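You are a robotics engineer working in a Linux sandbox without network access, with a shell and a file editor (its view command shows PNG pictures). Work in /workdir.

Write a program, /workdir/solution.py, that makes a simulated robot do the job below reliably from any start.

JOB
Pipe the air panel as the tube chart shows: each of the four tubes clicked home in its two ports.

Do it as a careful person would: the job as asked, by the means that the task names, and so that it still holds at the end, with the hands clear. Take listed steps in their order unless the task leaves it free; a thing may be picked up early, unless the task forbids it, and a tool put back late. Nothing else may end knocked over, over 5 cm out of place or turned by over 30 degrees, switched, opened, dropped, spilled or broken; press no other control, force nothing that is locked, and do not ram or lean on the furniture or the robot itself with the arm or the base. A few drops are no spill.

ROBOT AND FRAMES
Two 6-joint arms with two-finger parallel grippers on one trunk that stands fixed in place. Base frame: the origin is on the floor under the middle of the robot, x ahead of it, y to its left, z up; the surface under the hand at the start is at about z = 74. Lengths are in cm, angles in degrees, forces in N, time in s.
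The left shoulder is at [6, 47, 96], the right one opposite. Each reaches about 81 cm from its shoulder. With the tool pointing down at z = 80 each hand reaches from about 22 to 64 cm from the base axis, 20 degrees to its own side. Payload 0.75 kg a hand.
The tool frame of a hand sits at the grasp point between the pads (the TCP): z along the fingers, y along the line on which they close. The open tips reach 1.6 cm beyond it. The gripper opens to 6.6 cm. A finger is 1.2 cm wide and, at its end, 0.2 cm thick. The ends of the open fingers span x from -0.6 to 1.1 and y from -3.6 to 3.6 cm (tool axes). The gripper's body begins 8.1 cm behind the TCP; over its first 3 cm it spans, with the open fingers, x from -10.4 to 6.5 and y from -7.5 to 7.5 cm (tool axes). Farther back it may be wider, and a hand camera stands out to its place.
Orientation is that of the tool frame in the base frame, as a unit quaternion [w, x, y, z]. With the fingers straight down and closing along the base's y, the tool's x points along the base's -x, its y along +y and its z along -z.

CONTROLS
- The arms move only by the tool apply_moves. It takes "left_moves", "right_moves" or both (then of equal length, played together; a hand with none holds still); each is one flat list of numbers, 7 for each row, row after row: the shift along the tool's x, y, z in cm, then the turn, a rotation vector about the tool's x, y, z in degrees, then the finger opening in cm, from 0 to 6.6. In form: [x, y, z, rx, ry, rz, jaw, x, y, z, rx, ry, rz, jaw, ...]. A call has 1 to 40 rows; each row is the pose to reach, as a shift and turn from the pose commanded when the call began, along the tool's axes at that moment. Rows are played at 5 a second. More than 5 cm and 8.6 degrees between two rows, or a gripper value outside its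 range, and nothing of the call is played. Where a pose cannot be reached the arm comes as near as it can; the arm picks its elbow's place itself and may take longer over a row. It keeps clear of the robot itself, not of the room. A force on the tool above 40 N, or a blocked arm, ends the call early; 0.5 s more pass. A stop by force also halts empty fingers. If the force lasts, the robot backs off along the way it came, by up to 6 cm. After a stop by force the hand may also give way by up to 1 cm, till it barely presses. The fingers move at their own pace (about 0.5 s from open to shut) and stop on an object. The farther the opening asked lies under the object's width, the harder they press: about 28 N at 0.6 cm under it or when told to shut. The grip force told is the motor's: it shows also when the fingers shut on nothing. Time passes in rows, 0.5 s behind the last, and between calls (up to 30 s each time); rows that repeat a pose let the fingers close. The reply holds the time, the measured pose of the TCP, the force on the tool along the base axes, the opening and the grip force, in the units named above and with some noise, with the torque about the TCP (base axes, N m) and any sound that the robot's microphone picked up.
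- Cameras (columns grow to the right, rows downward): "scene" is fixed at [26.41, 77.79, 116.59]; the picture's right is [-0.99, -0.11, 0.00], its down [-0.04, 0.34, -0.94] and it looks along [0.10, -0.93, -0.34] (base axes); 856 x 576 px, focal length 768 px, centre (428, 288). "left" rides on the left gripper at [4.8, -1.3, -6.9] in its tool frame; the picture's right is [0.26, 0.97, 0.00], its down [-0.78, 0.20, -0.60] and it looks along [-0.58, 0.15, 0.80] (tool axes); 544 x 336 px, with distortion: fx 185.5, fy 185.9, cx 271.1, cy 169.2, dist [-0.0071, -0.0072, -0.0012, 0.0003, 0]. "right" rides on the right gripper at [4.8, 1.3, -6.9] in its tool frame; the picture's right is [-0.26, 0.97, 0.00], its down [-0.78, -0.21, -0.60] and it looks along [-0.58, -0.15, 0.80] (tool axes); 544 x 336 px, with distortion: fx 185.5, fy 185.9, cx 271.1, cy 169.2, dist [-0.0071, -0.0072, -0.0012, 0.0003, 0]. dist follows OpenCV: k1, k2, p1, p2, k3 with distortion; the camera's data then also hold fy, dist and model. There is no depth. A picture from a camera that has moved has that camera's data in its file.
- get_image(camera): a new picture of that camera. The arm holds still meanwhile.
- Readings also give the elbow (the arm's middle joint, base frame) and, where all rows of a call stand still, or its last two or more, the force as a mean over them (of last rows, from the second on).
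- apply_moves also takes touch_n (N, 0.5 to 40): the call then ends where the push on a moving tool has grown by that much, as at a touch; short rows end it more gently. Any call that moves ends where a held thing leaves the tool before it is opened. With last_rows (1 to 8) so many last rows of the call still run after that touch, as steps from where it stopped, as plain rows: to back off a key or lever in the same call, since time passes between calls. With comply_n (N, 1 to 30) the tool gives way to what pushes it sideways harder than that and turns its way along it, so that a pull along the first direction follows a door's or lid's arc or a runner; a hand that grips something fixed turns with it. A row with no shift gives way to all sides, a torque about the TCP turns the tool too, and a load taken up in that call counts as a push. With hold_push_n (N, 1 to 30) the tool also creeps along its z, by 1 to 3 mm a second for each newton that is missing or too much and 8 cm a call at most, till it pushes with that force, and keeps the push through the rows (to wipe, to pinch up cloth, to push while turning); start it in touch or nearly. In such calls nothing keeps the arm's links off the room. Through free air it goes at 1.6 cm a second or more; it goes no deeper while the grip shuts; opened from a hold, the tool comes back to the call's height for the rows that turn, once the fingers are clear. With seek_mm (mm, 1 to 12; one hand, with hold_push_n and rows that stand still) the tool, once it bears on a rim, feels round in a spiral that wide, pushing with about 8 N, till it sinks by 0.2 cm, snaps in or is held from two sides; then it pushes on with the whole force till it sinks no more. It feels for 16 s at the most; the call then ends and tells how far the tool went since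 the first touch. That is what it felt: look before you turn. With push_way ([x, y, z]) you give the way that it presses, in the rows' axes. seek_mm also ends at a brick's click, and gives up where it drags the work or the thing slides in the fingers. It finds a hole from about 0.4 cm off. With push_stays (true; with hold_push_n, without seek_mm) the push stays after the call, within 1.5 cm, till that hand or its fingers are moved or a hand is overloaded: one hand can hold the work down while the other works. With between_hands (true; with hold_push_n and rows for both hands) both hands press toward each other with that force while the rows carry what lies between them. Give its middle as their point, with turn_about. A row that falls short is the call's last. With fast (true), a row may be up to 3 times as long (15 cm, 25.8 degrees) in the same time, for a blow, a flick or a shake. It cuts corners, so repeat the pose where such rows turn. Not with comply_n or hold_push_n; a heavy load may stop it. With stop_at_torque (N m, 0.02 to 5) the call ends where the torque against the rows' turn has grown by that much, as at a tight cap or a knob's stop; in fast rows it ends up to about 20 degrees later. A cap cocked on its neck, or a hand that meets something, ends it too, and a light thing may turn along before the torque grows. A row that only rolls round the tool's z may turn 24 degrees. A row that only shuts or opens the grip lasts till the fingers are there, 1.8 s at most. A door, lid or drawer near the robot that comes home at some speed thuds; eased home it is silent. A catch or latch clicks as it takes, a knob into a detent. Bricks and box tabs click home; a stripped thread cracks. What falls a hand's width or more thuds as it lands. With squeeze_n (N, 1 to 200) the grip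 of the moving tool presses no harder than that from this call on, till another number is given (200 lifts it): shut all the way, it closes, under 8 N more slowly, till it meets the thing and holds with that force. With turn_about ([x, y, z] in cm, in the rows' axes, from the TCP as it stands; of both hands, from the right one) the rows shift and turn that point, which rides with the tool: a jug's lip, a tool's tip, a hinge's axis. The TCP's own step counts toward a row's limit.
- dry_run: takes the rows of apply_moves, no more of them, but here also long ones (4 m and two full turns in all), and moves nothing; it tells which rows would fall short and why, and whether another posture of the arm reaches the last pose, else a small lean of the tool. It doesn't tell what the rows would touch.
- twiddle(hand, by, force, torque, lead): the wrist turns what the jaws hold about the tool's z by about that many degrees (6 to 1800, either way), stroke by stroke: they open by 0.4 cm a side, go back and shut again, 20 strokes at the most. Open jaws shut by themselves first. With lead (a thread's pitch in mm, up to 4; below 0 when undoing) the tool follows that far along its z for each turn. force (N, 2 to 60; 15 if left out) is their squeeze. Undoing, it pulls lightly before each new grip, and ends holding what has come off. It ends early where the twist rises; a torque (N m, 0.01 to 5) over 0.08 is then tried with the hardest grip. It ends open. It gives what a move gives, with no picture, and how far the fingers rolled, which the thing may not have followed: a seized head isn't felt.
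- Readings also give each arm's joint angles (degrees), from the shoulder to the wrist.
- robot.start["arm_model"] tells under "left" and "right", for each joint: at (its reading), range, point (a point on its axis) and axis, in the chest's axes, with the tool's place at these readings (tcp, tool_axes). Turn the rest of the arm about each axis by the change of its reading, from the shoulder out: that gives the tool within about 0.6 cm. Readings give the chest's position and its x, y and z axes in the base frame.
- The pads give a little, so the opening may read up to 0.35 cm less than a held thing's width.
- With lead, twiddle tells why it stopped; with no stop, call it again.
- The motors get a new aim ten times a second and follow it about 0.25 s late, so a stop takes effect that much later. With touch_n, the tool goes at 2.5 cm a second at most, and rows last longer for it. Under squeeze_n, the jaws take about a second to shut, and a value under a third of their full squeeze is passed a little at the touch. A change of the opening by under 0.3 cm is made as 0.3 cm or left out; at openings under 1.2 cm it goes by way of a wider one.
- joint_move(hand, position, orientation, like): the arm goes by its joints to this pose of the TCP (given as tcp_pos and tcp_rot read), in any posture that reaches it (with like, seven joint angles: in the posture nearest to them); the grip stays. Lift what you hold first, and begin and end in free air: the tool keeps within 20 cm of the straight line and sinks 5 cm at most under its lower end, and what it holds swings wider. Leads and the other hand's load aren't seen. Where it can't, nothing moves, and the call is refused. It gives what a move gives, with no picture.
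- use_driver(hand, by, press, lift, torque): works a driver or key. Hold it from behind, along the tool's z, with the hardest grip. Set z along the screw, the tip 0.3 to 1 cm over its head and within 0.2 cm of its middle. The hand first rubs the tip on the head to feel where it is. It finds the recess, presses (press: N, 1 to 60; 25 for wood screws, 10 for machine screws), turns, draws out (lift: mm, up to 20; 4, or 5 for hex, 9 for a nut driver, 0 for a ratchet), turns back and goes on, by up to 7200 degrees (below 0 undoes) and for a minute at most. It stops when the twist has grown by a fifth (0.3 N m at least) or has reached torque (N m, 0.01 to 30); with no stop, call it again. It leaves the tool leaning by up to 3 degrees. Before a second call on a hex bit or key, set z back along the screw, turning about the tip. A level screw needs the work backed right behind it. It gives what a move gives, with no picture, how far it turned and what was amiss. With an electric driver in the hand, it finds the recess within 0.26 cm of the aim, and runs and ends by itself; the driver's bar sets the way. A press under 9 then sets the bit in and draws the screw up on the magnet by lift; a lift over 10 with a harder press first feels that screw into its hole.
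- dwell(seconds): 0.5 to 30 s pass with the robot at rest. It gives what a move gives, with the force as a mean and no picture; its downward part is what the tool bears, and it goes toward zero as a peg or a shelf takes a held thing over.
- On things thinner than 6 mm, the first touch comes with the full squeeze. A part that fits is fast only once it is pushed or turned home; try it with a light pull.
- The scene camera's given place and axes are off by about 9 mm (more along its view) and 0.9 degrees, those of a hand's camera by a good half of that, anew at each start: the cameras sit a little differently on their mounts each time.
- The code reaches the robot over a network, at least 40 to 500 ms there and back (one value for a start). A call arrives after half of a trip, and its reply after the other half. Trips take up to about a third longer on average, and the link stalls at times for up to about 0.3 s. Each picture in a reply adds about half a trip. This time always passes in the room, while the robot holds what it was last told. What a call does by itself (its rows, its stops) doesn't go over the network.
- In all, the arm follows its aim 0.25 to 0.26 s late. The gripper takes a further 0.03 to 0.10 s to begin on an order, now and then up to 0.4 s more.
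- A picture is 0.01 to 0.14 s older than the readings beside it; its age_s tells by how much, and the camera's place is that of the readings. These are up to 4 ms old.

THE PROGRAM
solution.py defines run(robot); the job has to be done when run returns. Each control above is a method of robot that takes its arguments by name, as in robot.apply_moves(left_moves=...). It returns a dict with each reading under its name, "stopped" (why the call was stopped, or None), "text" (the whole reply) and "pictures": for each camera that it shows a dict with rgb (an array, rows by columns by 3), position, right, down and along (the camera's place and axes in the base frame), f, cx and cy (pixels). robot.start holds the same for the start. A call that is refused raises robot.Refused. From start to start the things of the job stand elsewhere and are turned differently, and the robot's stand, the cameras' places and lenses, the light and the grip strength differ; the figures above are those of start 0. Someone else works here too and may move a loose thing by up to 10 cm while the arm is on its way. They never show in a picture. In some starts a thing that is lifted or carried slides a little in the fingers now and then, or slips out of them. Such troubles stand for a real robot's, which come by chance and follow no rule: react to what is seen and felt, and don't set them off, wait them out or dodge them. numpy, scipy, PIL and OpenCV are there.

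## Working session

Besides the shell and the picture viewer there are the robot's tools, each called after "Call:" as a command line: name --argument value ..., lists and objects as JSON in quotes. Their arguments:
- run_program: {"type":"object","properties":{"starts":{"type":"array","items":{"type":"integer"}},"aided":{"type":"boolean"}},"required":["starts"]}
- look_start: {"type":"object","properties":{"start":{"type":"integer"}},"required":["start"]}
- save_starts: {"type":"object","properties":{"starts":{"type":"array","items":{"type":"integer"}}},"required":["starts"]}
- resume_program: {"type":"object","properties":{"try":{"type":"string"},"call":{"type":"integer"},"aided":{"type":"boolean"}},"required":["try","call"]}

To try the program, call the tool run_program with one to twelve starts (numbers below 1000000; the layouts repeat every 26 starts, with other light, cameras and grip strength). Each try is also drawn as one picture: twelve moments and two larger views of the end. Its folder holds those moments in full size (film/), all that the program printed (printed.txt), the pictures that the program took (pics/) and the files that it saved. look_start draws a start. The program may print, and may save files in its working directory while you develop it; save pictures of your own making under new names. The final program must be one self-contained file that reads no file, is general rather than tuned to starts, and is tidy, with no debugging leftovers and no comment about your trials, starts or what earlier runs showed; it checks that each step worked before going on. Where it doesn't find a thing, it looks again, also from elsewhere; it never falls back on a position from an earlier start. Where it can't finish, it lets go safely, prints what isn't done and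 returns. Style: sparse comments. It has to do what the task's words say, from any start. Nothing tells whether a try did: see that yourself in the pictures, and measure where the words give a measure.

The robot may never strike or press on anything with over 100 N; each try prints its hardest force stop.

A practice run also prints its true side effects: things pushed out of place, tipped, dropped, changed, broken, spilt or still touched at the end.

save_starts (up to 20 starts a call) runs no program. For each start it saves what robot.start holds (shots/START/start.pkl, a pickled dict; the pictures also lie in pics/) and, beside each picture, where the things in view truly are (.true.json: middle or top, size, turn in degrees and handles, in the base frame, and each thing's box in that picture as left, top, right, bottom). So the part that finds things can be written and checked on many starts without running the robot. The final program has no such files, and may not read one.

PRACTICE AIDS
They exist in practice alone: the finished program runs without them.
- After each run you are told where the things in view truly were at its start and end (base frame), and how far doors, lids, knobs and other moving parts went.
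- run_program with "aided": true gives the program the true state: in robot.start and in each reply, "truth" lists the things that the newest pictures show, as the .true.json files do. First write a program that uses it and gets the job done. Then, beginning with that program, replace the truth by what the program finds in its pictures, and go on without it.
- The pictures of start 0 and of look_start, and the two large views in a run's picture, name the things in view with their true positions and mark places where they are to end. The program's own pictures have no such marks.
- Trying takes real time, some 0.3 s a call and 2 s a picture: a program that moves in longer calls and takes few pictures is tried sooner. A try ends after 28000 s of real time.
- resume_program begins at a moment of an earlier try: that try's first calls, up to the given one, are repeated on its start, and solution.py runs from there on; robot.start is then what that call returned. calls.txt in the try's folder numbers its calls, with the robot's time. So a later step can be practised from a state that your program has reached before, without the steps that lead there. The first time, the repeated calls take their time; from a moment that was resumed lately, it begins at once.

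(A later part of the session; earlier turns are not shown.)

```bash
cd /workdir && ls && wc -l src/* main.py mk.sh && cat mk.sh main.py && cat src/a_base.py src/b_view.py src/c_panel.py
```

```text
ba1.py
ba2.pkl
ba2.py
ba3.py
c1.py
cal.py
cam.py
collect.py
d1.py
dev.py
dry1.py
dry2.py
dry_rows.pkl
e1.py
e2.py
e3.py
e4.py
e5.py
e6.py
e7.py
fing.py
fr2.py
fr3.py
fr4.py
fric.py
h1.py
h10.py
h2.py
h3.py
h4.py
h5.py
h6.py
h7.py
h8.py
h9.py
hand.py
hseq.py
hseq15.pkl
hseq16.pkl
hset.pkl
hset.py
kin.py
lib.py
main.py
mk.sh
mont.py
pics
pk.py
pk2.py
ps.py
resume.py
rp.py
runs
sheet.py
shots
solution.py
src
src_013
src_015
src_016
src_019
st.py
start0
stiff.py
stiff2.py
stiff3.py
t1.py
t10.py
t2.py
t3.py
t4.py
t5.py
t6.py
t7.py
t8.py
t9.py
tails.py
top.py
v
zoom.py
   83 src/a_base.py
  131 src/b_view.py
  165 src/c_panel.py
   64 src/d_plug.py
  281 src/e_arm.py
  107 src/f_room.py
  144 src/g_find.py
  231 src/h_plan.py
  467 src/i_job.py
   35 src/x_log.py
   10 main.py
   11 mk.sh
 1729 total
#!/bin/bash
# mk.sh exp.py [run-dir]  -> solution.py (dev build; embeds the start of that run for resumes)
cat src/[a-x]_*.py > solution.py
if [ -n "$2" ]; then python3 - "$2" >> solution.py <<'PY'
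import pickle,sys,zlib,base64
s=pickle.load(open(f'runs/{sys.argv[1]}/log.pkl','rb'))[0][2]
s['pictures'].pop('scene')
print('import zlib, base64\nSTART = zlib.decompress(base64.b64decode(%r))'%base64.b64encode(zlib.compress(pickle.dumps(s))))
PY
fi
cat $1 >> solution.py
def run(robot):
    robot = Log(robot); job = None
    try:
        job = Job(robot)
        job.work()
    except Exception:
        note(traceback.format_exc()); print(traceback.format_exc()[-400:])
    finally:
        robot.save(); open('notes.txt', 'w').write('\n'.join(NOTES))
        print('troubles:', [n.split('trouble ')[1][:40] for n in NOTES if '!!!!' in n][:20])
"""Pipes the air panel: eight plugs, each picked up with a leaning hand, stood upright and clicked into its port."""
import collections
import contextlib
import copy
import itertools

import cv2
import numpy as np
from scipy import ndimage
from scipy.spatial import cKDTree
from scipy.spatial.transform import Rotation

UP = np.array([0.0, 0.0, 1.0])
TABLE = 74.0

CHART = {'red': ('A', 'PUSH'), 'green': ('B', 'PULL'), 'blue': ('P', 'AIR'), 'yellow': ('X', 'PEDAL')}

# A colour's tint is the least of these mixes of red, green and blue; between the two shares of the brightness it counts.
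HUES = {'red': ([(1, -1, 0), (1, 0, -1)], 0.33, 0.5), 'green': ([(-1, 1, 0), (0, 1, -1)], 0.13, 0.27),
        'blue': ([(-0.7, -0.3, 1)], 0.27, 0.42), 'yellow': ([(-0.5, 1.5, -1), (1.5, -0.5, -1)], 0.25, 0.42)}

# The panel in its own frame: x to the back, y to the left, from the middle of the valve's ports.
PORTS = {'X': (0, 6.75), 'P': (0, 2.25), 'A': (0, -2.25), 'B': (0, -6.75),
         'PEDAL': (0, 16.26), 'AIR': (8.41, 16.26), 'PUSH': (8.41, -2.76), 'PULL': (8.41, -15.76)}
PLATE = (-4.33, 12.21, -21.76, 20.27)
BLOCKS = [(-3.0, 1.8, -9.2, 9.2), (-3.0, 1.85, 13.85, 18.65), (5.5, 10.35, 13.85, 18.65), (5.5, 10.35, -17.95, -0.7)]
PLATE_TOP, BLOCK_TOP, NUT_TOP, COLLAR_FOOT, MOUTH = 74.3, 78.01, 78.5, 79.35, 79.62
COLLAR_R, BARREL_R, NUT_R = 0.705, 0.6, 0.7
LABEL_X, LABEL_HALF = (-2.71, -1.17), (0.84, 1.93)

# A plug, along its axis from the middle of its body.
BODY_R, BODY_HALF, STEM_R, TIP = 0.76, 1.3, 0.28, 2.7
HOME, TUBE_LENGTH = MOUTH + BODY_HALF, 29.0

# The fingers' openings, and how far their tips pass a plug's axis.
OPEN, GAPE, BITE = 6.6, 2.6, 0.75


class Trouble(Exception):
    """A step did not work."""


def unit(v):
    v = np.asarray(v, float)
    return v / np.maximum(np.linalg.norm(v, axis=-1, keepdims=True), 1e-12)


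def rot(vec):
    return Rotation.from_rotvec(vec).as_matrix()


def rotvec(R):
    return Rotation.from_matrix(R).as_rotvec()


def heading(deg):
    return np.array([np.cos(np.radians(deg)), np.sin(np.radians(deg)), 0.0])


def angle(a, b):
    return np.degrees(np.arccos(np.clip(np.sum(unit(a) * unit(b), -1), -1, 1)))


def across(axis):
    a = unit(np.cross(axis, np.eye(3)[np.argmin(np.abs(axis))]))
    return a, np.cross(axis, a)


def cylinder(start, end, radius, n=24):
    a, b = across(unit(end - start))
    t = np.linspace(0, 2 * np.pi, n, endpoint=False)[:, None]
    ring = radius * (a * np.cos(t) + b * np.sin(t))
    return np.vstack([start + ring, end + ring])


def tool_axes(azimuth, lean):
    """Fingers down with the tool's -x towards the azimuth, then raised towards it by the lean."""
    h, t = heading(azimuth), np.radians(lean)
    z = h * np.sin(t) - UP * np.cos(t)
    x = -h * np.cos(t) - UP * np.sin(t)
    return np.column_stack([x, np.cross(z, x), z])


class View:
    """A picture with its camera's pose (p, R) and its colour maps."""

    def __init__(self, picture):
        self.p = np.array(picture['position'], float)
        u, _, vt = np.linalg.svd(np.column_stack([picture['right'], picture['down'], picture['along']]))
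        self.R = u @ vt
        self.f = np.array([picture['f'], picture.get('fy', picture['f'])], float)
        self.c = np.array([picture['cx'], picture['cy']], float)
        self.k = np.array(picture.get('dist', np.zeros(5)), float)
        rgb = cv2.GaussianBlur(picture['rgb'].astype(np.float32), (0, 0), 0.6)
        self.size = np.array(rgb.shape[1::-1])
        top, low = rgb.max(2), rgb.min(2)
        grey = (top - low < 0.25 * top) & (top > 70) & (top < 245)
        if grey.sum() > 500:
            cast = rgb[grey].mean(0) / np.array([0.97, 1.0, 1.05], np.float32)
            rgb = rgb * (cast.mean() / cast)
        self.rgb = rgb
        self.light = rgb.mean(2)
        self.power = (self.light / 255) ** 2.5
        self.hidden = np.zeros(rgb.shape[:2], np.float32)
        self.cache = {}

    def colour_maps(self, colour):
        if colour not in self.cache:
            weights, low, high = HUES[colour]
            tint, top = np.maximum((self.rgb @ np.array(weights, np.float32).T).min(2), 0), self.rgb.max(2) + 15
            around = cv2.morphologyEx(tint, cv2.MORPH_CLOSE, cv2.getStructuringElement(cv2.MORPH_ELLIPSE, (9, 9)))
            highlight = (around > low * top) & (tint > 0.35 * around) & (self.light > 120)
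            tint = np.where(highlight, around, tint)
            self.cache[colour] = tint, np.clip((tint / top - low) / (high - low), 0, 1)
        return self.cache[colour]

    def tint(self, colour):
        return self.colour_maps(colour)[0]

    def share(self, colour):
        """0 to 1: how surely each pixel has this colour."""
        return self.colour_maps(colour)[1]

    def moved(self, e):
        """The same picture from a camera shifted by e[:3] and turned by e[3:] (radians)."""
        other = copy.copy(self)
        other.p, other.R = self.p + e[:3], rot(e[3:]) @ self.R
        return other

    def warp(self, n):
        k1, k2, p1, p2, k3 = self.k
        x, y = n[..., 0], n[..., 1]
        r2 = np.minimum(x * x + y * y, 4.0)
        g = r2 * (k1 + r2 * (k2 + r2 * k3))
        return np.stack([x * g + 2 * p1 * x * y + p2 * (r2 + 2 * x * x), y * g + p1 * (r2 + 2 * y * y) + 2 * p2 * x * y], -1)

    def pixel(self, local):
        n = np.clip(local[..., :2] / np.maximum(local[..., 2:], 0.05), -9, 9)
        return (n + self.warp(n)) * self.f + self.c

    def project(self, X):
        return self.pixel((X - self.p) @ self.R)

    def depth(self, X):
        return (X - self.p) @ self.R[:, 2]

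    def ray(self, px):
        n = d = (np.asarray(px, float) - self.c) / self.f
        for _ in range(8):
            n = d - self.warp(n)
        return unit(np.concatenate([n, np.ones_like(n[..., :1])], -1) @ self.R.T)

    def on_level(self, px, z):
        v = self.ray(px)
        return self.p + v * (z - self.p[2]) / np.minimum(v[..., 2:], -1e-3)

    def inside(self, px, margin=0):
        return np.all((px >= margin) & (px <= self.size - 1 - margin), -1)

    def shows(self, X, margin=3):
        px = self.project(X)
        return self.inside(px, margin) & (self.depth(X) > 1.5) & (sample(self.hidden, px) < 0.5)

    def paint(self, image, corners, value=1):
        """Fills the outline of a convex body."""
        px = np.round(np.clip(self.project(corners), -4000, 4000) * 4).astype(np.int32)
        cv2.fillConvexPoly(image, cv2.convexHull(px), value, shift=2)

    def outline(self, corners, spacing=2.0):
        """Points along the outline of a convex body, and the outline's outward normals in the picture."""
        px = self.project(corners)
        a = cv2.convexHull(px.astype(np.float32), returnPoints=False)[:, 0]
        b = np.roll(a, -1)
        side = px[b] - px[a]
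        length = np.linalg.norm(side, axis=1)
        run = np.r_[0, np.cumsum(length)]
        at = np.linspace(0, run[-1], int(np.clip(run[-1] / spacing, 8, 120)) + 2)[1:-1]
        k = np.clip(np.searchsorted(run, at) - 1, 0, len(a) - 1)
        part = ((at - run[k]) / np.maximum(length[k], 1e-9))[:, None]
        X = corners[a[k]] * (1 - part) + corners[b[k]] * part
        normal = unit(side[k][:, ::-1] * [1, -1])
        normal *= np.sign(np.sum(normal * (self.project(X) - px.mean(0)), 1))[:, None]
        return X, normal

    def slopes(self, X, normal):
        """How far each point's image moves along its normal for each cm that the point moves."""
        px = self.project(X)
        return np.column_stack([np.sum((self.project(X + 0.01 * d) - px) * normal, 1) / 0.01 for d in np.eye(3)])


def sample(image, px):
    px = np.asarray(px)
    at = px.reshape(-1, 2)[:, ::-1].T
    return ndimage.map_coordinates(image, at, order=1, mode='constant').reshape(px.shape[:-1])


def find_edges(image, px, normal, reach, either=False):
    """The clearest fall of the image along each normal: its offset, and the values before and behind it."""
    t = np.arange(-reach - 2.5, reach + 2.51, 0.5)
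    profile = sample(image, px[:, None] + t[:, None] * normal[:, None])
    fall = profile[:, 3:-5] + profile[:, 2:-6] - profile[:, 5:-3] - profile[:, 6:-2]
    fall = np.abs(fall) if either else fall
    t = t[4:-4]
    k = np.argmax((fall * np.exp(-0.5 * (t / reach) ** 2))[:, 1:-1], 1) + 1
    rows = np.arange(len(px))
    for _ in range(2):
        k = np.clip(k + (fall[rows, k + 1] > fall[rows, k]) - 1 * (fall[rows, k - 1] > fall[rows, k]), 1, len(t) - 2)
    a, b, c = fall[rows, k - 1], fall[rows, k], fall[rows, k + 1]
    peak = (b >= a) & (b >= c)
    offset = t[k] + 0.25 * (a - c) / np.minimum(a - 2 * b + c, -1e-9) * peak
    before, behind = profile[rows, k], profile[rows, k + 8]
    return offset, before, np.where(peak, behind, before)


def rectangle(x0, x1, y0, y1, z):
    return np.array([[x0, y0, z], [x1, y0, z], [x1, y1, z], [x0, y1, z]], float)


class Panel:
    """The panel's place, and the fit of pictures to it."""

    def __init__(self, origin, yaw):
        self.origin, self.R = np.r_[origin[:2], 0.0], rot(UP * np.radians(yaw))
        self.filled = {}

    def world(self, local):
        return np.asarray(local, float) @ self.R.T + self.origin

    def local(self, X):
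        return (X - self.origin) @ self.R

    def port(self, name, z=MOUTH):
        return self.world([*PORTS[name], z])

    def seated(self, name, colour):
        return Plug(colour, self.port(name, HOME), -UP)

    def ports(self, colour, filled):
        return [name for name in CHART[colour] if (name in self.filled) == filled]

    def label(self, name):
        x, y = PORTS[name]
        half = LABEL_HALF[len(name) > 1]
        return self.world(rectangle(x + LABEL_X[0], x + LABEL_X[1], y - half, y + half, BLOCK_TOP))

    def in_sight(self, view, X):
        """Whether neither a block nor another port's fitting stands between the camera and these points."""
        eye, P = self.local(view.p), self.local(X)
        d = eye - P
        free = view.shows(X)
        with np.errstate(divide='ignore', invalid='ignore'):
            for x0, x1, y0, y1 in BLOCKS:
                a, b = ([x0, y0, TABLE] - P) / d, ([x1, y1, BLOCK_TOP - 0.03] - P) / d
                enter, leave = np.minimum(a, b).max(1), np.maximum(a, b).min(1)
                free &= ~((enter < leave) & (leave > 0.01) & (enter < 1))
        for name, xy in PORTS.items():
            off = xy - P[:, :2]
            t = np.sum(off * d[:, :2], 1) / np.sum(d[:, :2] ** 2, 1)
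            near = np.linalg.norm(off - t[:, None] * d[:, :2], axis=1) < 0.85
            z = P[:, 2] + t * d[:, 2]
            top = MOUTH + (3.0 if name in self.filled else 0.3)
            free &= ~(near & (t > 0) & (t < 1) & (z < top) & (z > BLOCK_TOP - 0.2) & (np.linalg.norm(off, axis=1) > 0.9))
        return free

    def marks(self, view):
        """Outlines that the picture should show: (points, normals, kind)."""
        out = []
        for name in PORTS:
            if view.depth(self.port(name)) < 3:
                continue
            X, n = view.outline(cylinder(self.port(name, COLLAR_FOOT), self.port(name), COLLAR_R))
            keep = X[:, 2] < (COLLAR_FOOT + 0.01 if name in self.filled else np.inf)
            out.append((X[keep], n[keep], 'blue'))
            if view.depth(self.label(name)).min() > 2 and view.p[2] > BLOCK_TOP + 1:
                out.append((*view.outline(self.label(name), 3.0), 'bright'))
        corners = self.world(rectangle(*PLATE, PLATE_TOP))
        for a, b in zip(corners, np.roll(corners, -1, 0)):
            X = np.linspace(a, b, int(np.linalg.norm(b - a)) + 2)[1:-1]
            n = unit(view.project(X + 0.05 * unit(b - a)) - view.project(X))[:, ::-1] * [1, -1]
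            n *= np.sign(np.sum(n * (view.project(X + 0.01 * (X - corners.mean(0))) - view.project(X)), 1))[:, None]
            out.append((X, n, 'plate'))
        seen = [(X, n, kind, self.in_sight(view, X)) for X, n, kind in out if len(X)]
        return [(X[s], n[s], kind) for X, n, kind, s in seen if s.any()]

    def search(self, view, cov, rng):
        """The camera error, drawn from its spread, at which the fittings' colours fall on their places."""
        points, kinds = [], []
        for name in PORTS:
            towards = unit((view.p - self.port(name)) * [1, 1, 0])
            side = np.cross(UP, towards)
            for d in (towards, unit(towards + 1.2 * side), unit(towards - 1.2 * side)):
                points += [self.port(name, MOUTH - 0.1) + 0.95 * COLLAR_R * d, self.port(name, NUT_TOP - 0.2) + 0.9 * NUT_R * d,
                           self.port(name, (NUT_TOP + COLLAR_FOOT) / 2) + BARREL_R * d]
                kinds += [0, 1, 2]
        points, kinds = np.array(points), np.array(kinds)
        usable = view.depth(points) > 3
        points, kinds = points[usable], kinds[usable]
        if not len(points):
            return np.zeros(6)
        free = 1 - view.hidden
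        blue = view.share('blue')
        brass = np.clip((view.rgb[..., 0] - view.rgb[..., 2]) / (view.rgb[..., 0] + 15) * 5 - 1.2, 0, 1) * (1 - view.share('red'))
        dark = np.clip((95 - view.light) / 35, 0, 1) * free * (1 - blue)
        best, spread, prior = np.zeros(6), cov, np.linalg.inv(cov)
        for blur, count in ((2.0, 5000), (1.5, 1500), (1.0, 800), (0.7, 500)):
            e = np.vstack([best, rng.multivariate_normal(best, spread, count)])
            px = view.pixel(np.einsum('nki,nij->nkj', points - view.p - e[:, None, :3], rot(e[:, 3:]) @ view.R))
            b, y, d = (sample(cv2.GaussianBlur(m, (0, 0), blur), px[:, kinds == k]) for k, m in enumerate((blue, brass, dark)))
            n = min(b.shape[1], y.shape[1], d.shape[1])
            b, y, d = b[:, :n], y[:, :n], d[:, :n]
            score = (np.sqrt(b * y) + 0.5 * np.sqrt(b * d) + 0.15 * (b + y)).sum(1) - 0.08 * np.sum(e @ prior * e, 1)
            order = np.argsort(-score)
            best = e[order[0]]
            off = e[order[:25]] - best
            spread = off.T @ off / 25 + 0.002 * cov
        return best

    def register(self, view, cov, rng):
        """The camera's error, its information matrix and the number of edge points that bear it out."""
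        prior = np.linalg.inv(cov)
        e = self.search(view, cov, rng)
        info, good = np.zeros((6, 6)), 0
        for reach in (5, 4, 3, 2, 2, 2):
            now = view.moved(e)
            rows, offsets, weights = [], [], []
            for X, n, kind in self.marks(now):
                px = now.project(X)
                image = view.tint('blue') if kind == 'blue' else view.light
                offset, before, behind = find_edges(image, px, n, reach)
                at = px + offset[:, None] * n
                if kind == 'blue':
                    ok = (sample(view.share('blue'), at - n) > 0.4) & (behind < 0.6 * before)
                else:
                    ok = (before > 110) & (behind < 0.85 * before) & (behind > 55)
                    ok &= np.max([sample(view.share(c), at + 2 * n) for c in CHART], 0) < 0.3
                g = now.slopes(X, n)
                rows.append(np.hstack([-g, np.cross(g, X - now.p)])[ok])
                offsets.append(offset[ok])
                weights.append(np.full(ok.sum(), {'blue': 1.0, 'bright': 0.5, 'plate': 0.3}[kind]))
            if sum(map(len, offsets)) < 12:
                return np.zeros(6), np.zeros((6, 6)), 0
            A, d, w0 = np.vstack(rows), np.concatenate(offsets), np.concatenate(weights)
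            step = np.zeros(6)
            for _ in range(5):
                w = w0 / (1 + ((d - A @ step) / (0.3 * reach)) ** 2) ** 2
                info = A.T @ (A * w[:, None])
                step = np.linalg.solve(info + prior, A.T @ (w * d) - prior @ e)
            e, good = e + step, int(np.sum(np.abs(d - A @ step) < 0.7))
        return e, info, good


def find_panel(view, rng):
    """The panel, by the pattern of its blue collars, and the error of the camera that shows it."""
    count, _, stats, centres = cv2.connectedComponentsWithStats((view.share('blue') > 0.4).astype(np.uint8))
    spots = view.on_level(centres[1:], MOUTH - 0.1)
    size = stats[1:, 2:4].max(1) * view.depth(spots) / view.f[0]
    spots = spots[(size > 0.6) & (size < 2.6), :2]
    if len(spots) < 5:
        return None, None
    best = (0, None)
    for yaw in range(-30, 31, 2):
        for scale in (0.96, 1.0, 1.04):
            ports = scale * np.array(list(PORTS.values())) @ rot(UP * np.radians(yaw))[:2, :2].T
            origins = (spots[:, None] - ports).reshape(-1, 2)
            miss = np.linalg.norm((origins[:, None] + ports)[:, :, None] - spots, axis=-1).min(2)
            score = np.exp(-miss ** 2).sum(1)
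            if score.max() > best[0]:
                best = (score.max(), origins[score.argmax()], yaw)
    if best[0] < 3.8:
        return None, None
    origin, yaw = np.r_[best[1], 0], best[2]
    for _ in range(2):
        e, _, good = Panel(origin, yaw).register(view, np.linalg.inv(firmness(1.0, 0.9)), rng)
        origin, yaw = view.p + rot(-e[5] * UP) @ (origin - view.p - e[:3]), yaw - np.degrees(e[5])
    panel = Panel(origin, yaw)
    e, _, good = panel.register(view, np.linalg.inv(firmness([0.2, 0.2, 1.0], [0.9, 0.9, 0.2])), rng)
    return (panel, e) if good >= 100 else (None, None)
```

```bash
cd /workdir && cat src/d_plug.py src/e_arm.py
```

```text
class Plug:
    """The middle of a plug's body and the way its stem points."""

    def __init__(self, colour, c, a):
        self.colour, self.c, self.a = colour, np.array(c, float), unit(a)
        self.cover, self.agreed, self.spread = 0.0, [], 1.0

    def at(self, along):
        return self.c + along * self.a

    def moved(self, along):
        return Plug(self.colour, self.at(along), self.a)

    def slant(self):
        """For a plug in the tool frame: the angle from the fingers' line to its stem."""
        return np.degrees(np.arctan2(self.a[0], self.a[2]))

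    def body(self):
        return np.vstack([cylinder(self.at(-BODY_HALF + 0.2), self.at(BODY_HALF), BODY_R),
                          cylinder(self.at(-BODY_HALF), self.at(0), BODY_R - 0.2)[:24]])

    def edge_rows(self, view, reach):
        X, n = view.outline(self.body(), 1.5)
        px = view.project(X)
        offset, before, behind = find_edges(view.tint(self.colour), px, n, reach)
        at = px + offset[:, None] * n
        seen = view.shows(X) & (sample(view.hidden, at + 1.5 * n) < 0.5)
        ok = seen & (sample(view.share(self.colour), at - 2 * n) > 0.4) & (behind < 0.55 * before)
        ok &= np.max([sample(view.share(c), at + 2 * n) for c in CHART if c != self.colour], 0) < 0.5
        # A bright background bleeds over the colour's edge; the edge of the light's power stays in place.
        glare = (sample(view.light, at + 3 * n) + 10) / (sample(view.light, at - 2 * n) + 10)
        offset = offset - np.clip(2 * glare - 2.6, 0, 1) * find_edges(view.power, at, -n, 1.5)[0]
        g = view.slopes(X, n)
        return np.hstack([g, np.cross(X - self.c, g)])[ok], offset[ok], len(X), int(seen.sum())

    def fitted(self, views, prior, reaches=(6, 4, 3, 2, 2, 2), trust=1.5):
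        """This plug moved onto its outline in the pictures; prior is the information that holds it where it is."""
        now, e = copy.copy(self), np.zeros(6)
        prior = prior + 1e-3 * np.eye(6)
        prior[3:, 3:] += 1e3 * np.outer(self.a, self.a)
        for reach in reaches:
            parts = [now.edge_rows(view, reach) for view in views]
            if sum(len(p[1]) for p in parts) < 8:
                now.cover, now.agreed = 0.0, [0] * len(views)
                return now
            A, d = np.vstack([p[0] for p in parts]), np.concatenate([p[1] for p in parts])
            step = np.zeros(6)
            for _ in range(5):
                w = np.repeat(np.broadcast_to(trust, len(parts)), [len(p[1]) for p in parts])
                w = w / (1 + ((d - A @ step) / (0.35 * reach)) ** 2) ** 2
                info = A.T @ (A * w[:, None]) + prior
                step = np.linalg.solve(info, A.T @ (w * d) - prior @ e)
            e = e + step
            now.c, now.a = self.c + e[:3], rot(e[3:]) @ self.a
        now.agreed = [int(np.sum(np.abs(p[1] - p[0] @ step) < 0.8)) for p in parts]
        now.cover = sum(now.agreed) / max(sum(0.3 * p[2] + 0.7 * p[3] for p in parts if p[3]), 1)
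        return now


def firmness(shift, turn):
    """An information matrix from spreads in cm and degrees."""
    return np.diag(np.r_[np.broadcast_to(shift, 3), np.radians(np.broadcast_to(turn, 3))] ** -2.0)


def finger(opening, side):
    """Corners of a finger's outer part, in the tool frame."""
    y = opening / 2
    return np.array([[x, side * (y + d), 1.64] for x in (-0.16, 0.82) for d in (0, 0.18)]
                    + [[x, side * (y + d), -3.0] for x in (-1.81, 1.76) for d in (0.45, 2.18)])


def finger_root(opening, side):
    y = opening / 2
    return np.array([[x, side * (y + d), z] for x, z, ds in ((-1.8, -3, (0.45, 2.2)), (1.8, -3, (0.45, 2.2)), (-3.1, -6.5, (0.6, 3.3)),
                                                             (2.5, -4.4, (0.55, 2.9)), (2.9, -5.4, (0.6, 3.2)), (2.4, -6.5, (0.6, 3.3))) for d in ds])


class Arm:
    """One arm: its kinematics, its moves, and where its tool truly is (p, R)."""
    JOINTS = [0, 1, 3, 4, 5, 6]
    STIFFNESS = np.array([150.0, 250, 235, 55, 80, 15])

    def __init__(self, robot, side):
        self.robot, self.side = robot, side
        start = robot.start
        model = start['arm_model'][side]
        self.sign = 1 if side == 'right' else -1
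        points = np.array(model['point']) @ np.array(start['chest axes']) + start['chest position']
        self.shoulder = points[1]
        self.upper = np.linalg.norm(points[3] - points[1])
        self.fore = np.linalg.norm(points[5] - points[3])
        self.hand = np.linalg.norm(np.subtract(model['tcp'], model['point'][5]))
        arm = points[3] - points[1]
        self.kink = np.degrees(np.arctan2(arm @ heading(self.sign * model['at'][0]), arm[2])) - model['at'][1]
        self.limits = np.array(model['range'])[self.JOINTS]
        self.error = np.zeros(9)
        self.spread = np.diag(np.r_[np.radians([0.6, 0.8, 1.2, 2.5, 2.5, 3.0]), 0.6, 0.6, 0.6] ** 2)
        # Middle and half width of the band, in degrees, within which friction holds each of the three big joints.
        self.band = np.array([[0, 0.35], [-0.5, 0.8], [0.2, 0.45]])
        self.band_spread = np.tile(np.diag([0.35, 0.12]) ** 2, (3, 1, 1))
        self.load, self.snapped, self.pops, self.held, self.aim_known = np.zeros(6), False, 0, None, True
        self.q = np.array(start[side + '_joint angles'])[self.JOINTS]
        self.read(start)
        self.aim, self.jaw = (self.read_p, self.read_R), OPEN
        view = View(start['pictures'][side])
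        self.told_mount = self.mount = (self.read_R.T @ (view.p - self.read_p), self.read_R.T @ view.R)

    def forward(self, q):
        """Tool place, tool axes, and the joints' points and axes."""
        s = self.sign
        a = np.radians(q * [s, 1, 1, s, 1, s])
        Y = np.eye(3)[1]
        R1 = rot(UP * a[0])
        elbow = self.shoulder + R1 @ rot(Y * (a[1] + np.radians(self.kink))) @ UP * self.upper
        R3 = R1 @ rot(Y * (a[1] + a[2]))
        wrist = elbow + R3[:, 2] * self.fore
        R4 = R3 @ rot(UP * a[3])
        R = R4 @ rot(Y * a[4]) @ rot(UP * a[5])
        points = np.array([self.shoulder, self.shoulder, elbow, wrist, wrist, wrist])
        axes = np.array([s * UP, R1[:, 1], R1[:, 1], s * R3[:, 2], R4[:, 1], s * R[:, 2]])
        return wrist + self.hand * R[:, 2], R, points, axes

    def inverse(self, p, R):
        """Joint angles with the wrist bent as at the start, or None out of reach."""
        d = p - self.hand * R[:, 2] - self.shoulder
        span, u, f = np.linalg.norm(d), self.upper, self.fore
        if not 15 < span < u + f:
            return None
        turn = np.arctan2(d[1], d[0])
        slope = np.arctan2(np.hypot(d[0], d[1]), d[2])
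        upper = slope - np.arccos((u * u + span * span - f * f) / (2 * u * span))
        fore = slope + np.arccos((f * f + span * span - u * u) / (2 * f * span))
        W = (rot(UP * turn) @ rot([0, fore, 0])).T @ R
        wrist = [np.arctan2(W[1, 2], W[0, 2]), np.arccos(np.clip(W[2, 2], -1, 1)), np.arctan2(W[2, 1], -W[2, 0])]
        q2 = np.degrees(upper) - self.kink
        s = self.sign
        return np.array([s * np.degrees(turn), q2, np.degrees(fore) - q2, *np.degrees(wrist) * [s, 1, s]])

    def slack(self, q):
        """Degrees to the nearest joint limit or to a straight elbow or wrist."""
        if q is None:
            return -90.0
        return min(np.min(q - self.limits[:, 0]), np.min(self.limits[:, 1] - q), (q[2] - self.kink - 10) / 2, q[4] - 10)

    def lever(self, q, point):
        """Shift and turn of a point on the tool for each part of the arm's error."""
        _, _, points, axes = self.forward(q)
        return np.block([[np.cross(axes, point - points).T, np.eye(3)], [axes.T, np.zeros((3, 3))]])

    def read(self, reply):
        q = np.array(reply[self.side + '_joint angles'])[self.JOINTS]
        travel = np.abs(q - self.q)
        travel = np.minimum(travel + 0.3 * travel.max(), 50)
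        self.spread += np.diag(np.r_[np.radians([0.04, 0.05, 0.06, 0.2, 0.2, 0.2]) ** 2 * (travel + 0.3), [2e-4 * travel.max()] * 3])
        self.band_spread[:, 0, 0] += 0.002 * (travel.max() + 1)
        heard = ' '.join(line for line in reply['text'].split('\n') if line.startswith('heard'))
        self.snapped |= 'snap' in heard
        self.pops += heard.count('pop')
        self.q = q
        self.read_p = np.array(reply[self.side + '_tcp_pos'], float)
        self.read_R = Rotation.from_quat(np.roll(reply[self.side + '_tcp_rot'], -1)).as_matrix()
        self.opening = reply[self.side + '_opening']
        self.force = np.array(reply[self.side + '_ft_force'])
        self.settle()

    def settle(self):
        e = self.lever(self.q, self.read_p) @ self.error
        self.p, self.R = self.read_p + e[:3], rot(e[3:]) @ self.read_R

    def as_read(self, p, R):
        """The reading at which the tool truly has this pose."""
        q = self.inverse(p, R)
        e = self.lever(self.q if q is None else q, p) @ self.error
        return p - e[:3], rot(-e[3:]) @ R

    def reach(self, p, R):
        return self.inverse(*self.as_read(p, R))

    def at(self, point):
        return self.p + self.R @ point

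    def rows(self, poses):
        p0, R0 = self.aim
        rows = [np.r_[R0.T @ (p - p0), np.degrees(rotvec(R0.T @ R)), self.jaw] for p, R in poses]
        return {self.side + '_moves': np.concatenate(rows).tolist()}

    def can(self, poses):
        """Whether the robot finds these poses in reach and clear of itself."""
        try:
            return 'fall short' not in self.robot.dry_run(**self.rows(poses[::-1][::len(poses) // 40 + 1][::-1]))['text']
        except self.robot.Refused:
            return True

    def play(self, poses, load=np.zeros(6)):
        """Commands these poses, given as readings, row by row; the last one includes this load. Tells whether all were played."""
        poses = [pose for start, end in zip([self.aim] + poses, poses) for pose in line(start, end, 4.5) or [end]]
        for first in range(0, len(poses), 40):
            chunk = poses[first:first + 40]
            try:
                reply = self.robot.apply_moves(**self.rows(chunk))
            except self.robot.Refused as refusal:
                raise Trouble(str(refusal))
            self.read(reply)
            if extra(reply): note('   ', extra(reply))  # DEV
            self.aim, self.load = chunk[-1], load
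            why = reply['stopped'] or 'out of reach' * ('out of reach' in reply['text'])
            if why:
                self.aim, self.load = (self.read_p, self.read_R), np.zeros(6)
                # A tube that slides through loosely shut fingers stops a move, too.
                if 'left the tool' in why and self.held is None:
                    return False
                self.aim_known = False
                raise Trouble(why)
        return True

    def restate_aim(self):
        """After a move that fell short, tells the robot anew which pose it is to hold."""
        p, R = self.aim
        try:
            reply = self.robot.joint_move(hand=self.side, position=p.tolist(), like=np.insert(self.q, 2, 0).tolist(),
                                          orientation=np.roll(Rotation.from_matrix(R).as_quat(), 1).tolist())
        except self.robot.Refused as refusal:
            note('restate refused', refusal)
            return
        self.read(reply)
        note('restate', extra(reply), self.read_p - p)
        self.aim_known = not reply['stopped']

    def drive(self, turn, load):
        """Turns the joints by these angles, making up for their friction, and then commands the load beyond."""
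        q, now = self.inverse(self.read_p, self.read_R), self.inverse(*self.aim)
        if q is None or now is None:
            raise Trouble('out of reach')
        side = np.clip(np.where(np.abs(turn) > 0.06, turn, turn + load)[:3] / 0.06, -1, 1)
        edge = np.r_[q[:3] + self.band[:, 0] + side * self.band[:, 1], (now - self.load)[3:]]
        if self.slack(edge + turn + load) < -4:
            raise Trouble('out of reach')
        start = edge + self.load * load.any()
        n = 4 + int(max(np.abs(turn).max() / 2, np.abs(edge - now).max()))
        path = [now + t * (start - now) for t in (0.6, 0.9)]
        path += list(path[-1] + (1 - np.linspace(1, 0, n + 1)[1:, None] ** 2) * (start + turn - path[-1]))
        path += [path[-1] + t * (edge + load - start) for t in ((0.5, 0.85, 1, 1) if load.any() else (0,))]
        free = self.play([self.forward(joints)[:2] for joints in path], load) and not load.any()
        reached = self.inverse(self.read_p, self.read_R)
        for j in np.flatnonzero((np.abs(side) == 1) & (free and reached is not None)):
            h, spread = np.array([1, side[j]]), self.band_spread[j]
            gain = spread @ h / (h @ spread @ h + 0.1 ** 2)
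            self.band[j] += gain * np.clip(path[-1][j] - reached[j] - h @ self.band[j], -0.8, 0.8)
            self.band_spread[j] = spread - np.outer(gain, h @ spread)

    def steer(self, p, R):
        """A short move to a true pose."""
        q, goal = self.inverse(self.read_p, self.read_R), self.reach(p, R)
        if q is None or self.slack(goal) < -3:
            raise Trouble('out of reach')
        self.drive(goal - q, np.zeros(6))

    def creep(self, point, goal, press=0.0):
        """Takes a point of the tool to a goal close by with the big joints alone; it presses down there with this force."""
        lever = self.lever(self.q, self.at(point))[:3, :6]
        turn = np.r_[np.linalg.solve(lever[:, :3], goal - self.at(point)), 0, 0, 0]
        self.drive(np.degrees(turn), np.degrees(lever[2] * -0.01 * press / self.STIFFNESS))

    def grip(self, jaw, rows=2):
        self.jaw = jaw
        self.play([self.aim] * rows, self.load)

    def holds(self):
        """What the shut fingers are on, by their opening."""
        return None if self.jaw or not 0.2 < self.opening < 1.6 else 'plug' if self.opening > 1.1 else 'tube'

    def release(self):
        """Eases off any push and opens the fingers."""
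        self.held = None
        if self.load.any():
            self.creep(np.zeros(3), self.p, 1.0)
        self.grip(GAPE)

    def picture(self):
        """A view from the hand's camera, placed by the best knowledge of the arm."""
        return self.place(View(self.robot.get_image(camera=self.side)['pictures'][self.side]))

    def place(self, view):
        view.p, view.R = self.p + self.R @ self.mount[0], self.R @ self.mount[1]
        view.hidden = self.finger_mask(self.in_tool(view), (-1, 1))
        return view

    def finger_mask(self, local, sides):
        mask = np.zeros(local.light.shape, np.uint8)
        for side in sides:
            for corners in (finger(self.opening, side), finger_root(self.opening, side)):
                cv2.fillConvexPoly(mask, cv2.convexHull(np.round(local.project(corners) * 4).astype(np.int32)), 1, shift=2)
        return mask.astype(np.float32)

    def in_tool(self, view):
        local = copy.copy(view)
        local.p, local.R = self.R.T @ (view.p - self.p), self.R.T @ view.R
        return local

    def on_held(self, view):
        """A view in the tool frame, with what may hide a held plug masked."""
        local = self.in_tool(view)
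        local.hidden = self.finger_mask(local, (np.sign(local.p[1]),) if abs(local.p[1]) > 0.7 else ())
        return local

    def calibrate(self, shots):
        """Finds the camera's true place on the hand from the fingers' outlines; shots are (view, opening)."""
        e, prior = np.zeros(6), firmness(0.4, 0.35)
        for reach in (22, 14, 8, 4, 3, 3):
            rows, offsets = [], []
            for view, opening in shots:
                local = copy.copy(view)
                local.p, local.R = self.told_mount
                local = local.moved(e)
                for side in (-1, 1):
                    X, n = local.outline(finger(opening, side), 3.0)
                    offset, before, behind = find_edges(255 - view.light, local.project(X), n, reach)
                    ok = (X[:, 2] > -2.4) & (before > 160) & (255 - behind > 1.4 * (255 - before) + 10)
                    g = local.slopes(X, n)
                    rows.append(np.hstack([-g, np.cross(g, X - local.p)])[ok])
                    offsets.append(offset[ok])
            A, d, step = np.vstack(rows), np.concatenate(offsets), np.zeros(6)
            for _ in range(5):
                w = 0.5 / (1 + ((d - A @ step) / (0.3 * reach)) ** 2) ** 2
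                step = np.linalg.solve(A.T @ (A * w[:, None]) + prior, A.T @ (w * d) - prior @ e)
            e = e + step
        self.mount = (self.told_mount[0] + e[:3], rot(e[3:]) @ self.told_mount[1])
        return int(np.sum(np.abs(d - A @ step) < 0.7))

    def register(self, view, panel, rng):
        """Corrects the arm's error by the panel in the picture. Tells how many edge points agreed."""
        H = self.lever(self.q, view.p)
        cov = H @ self.spread @ H.T + np.linalg.inv(firmness(0.03, 0.1))
        e, info, good = panel.register(view, 1.5 * cov, rng)
        if good >= 30:
            weight = np.linalg.inv(1.5 * cov)
            gain = 1.5 * self.spread @ H.T @ weight
            left = np.linalg.inv(info + weight)
            self.error = self.error + gain @ e
            self.spread = self.spread + gain @ (left / 1.5 - cov) @ gain.T
            self.settle()
            self.place(view)
        return good
```

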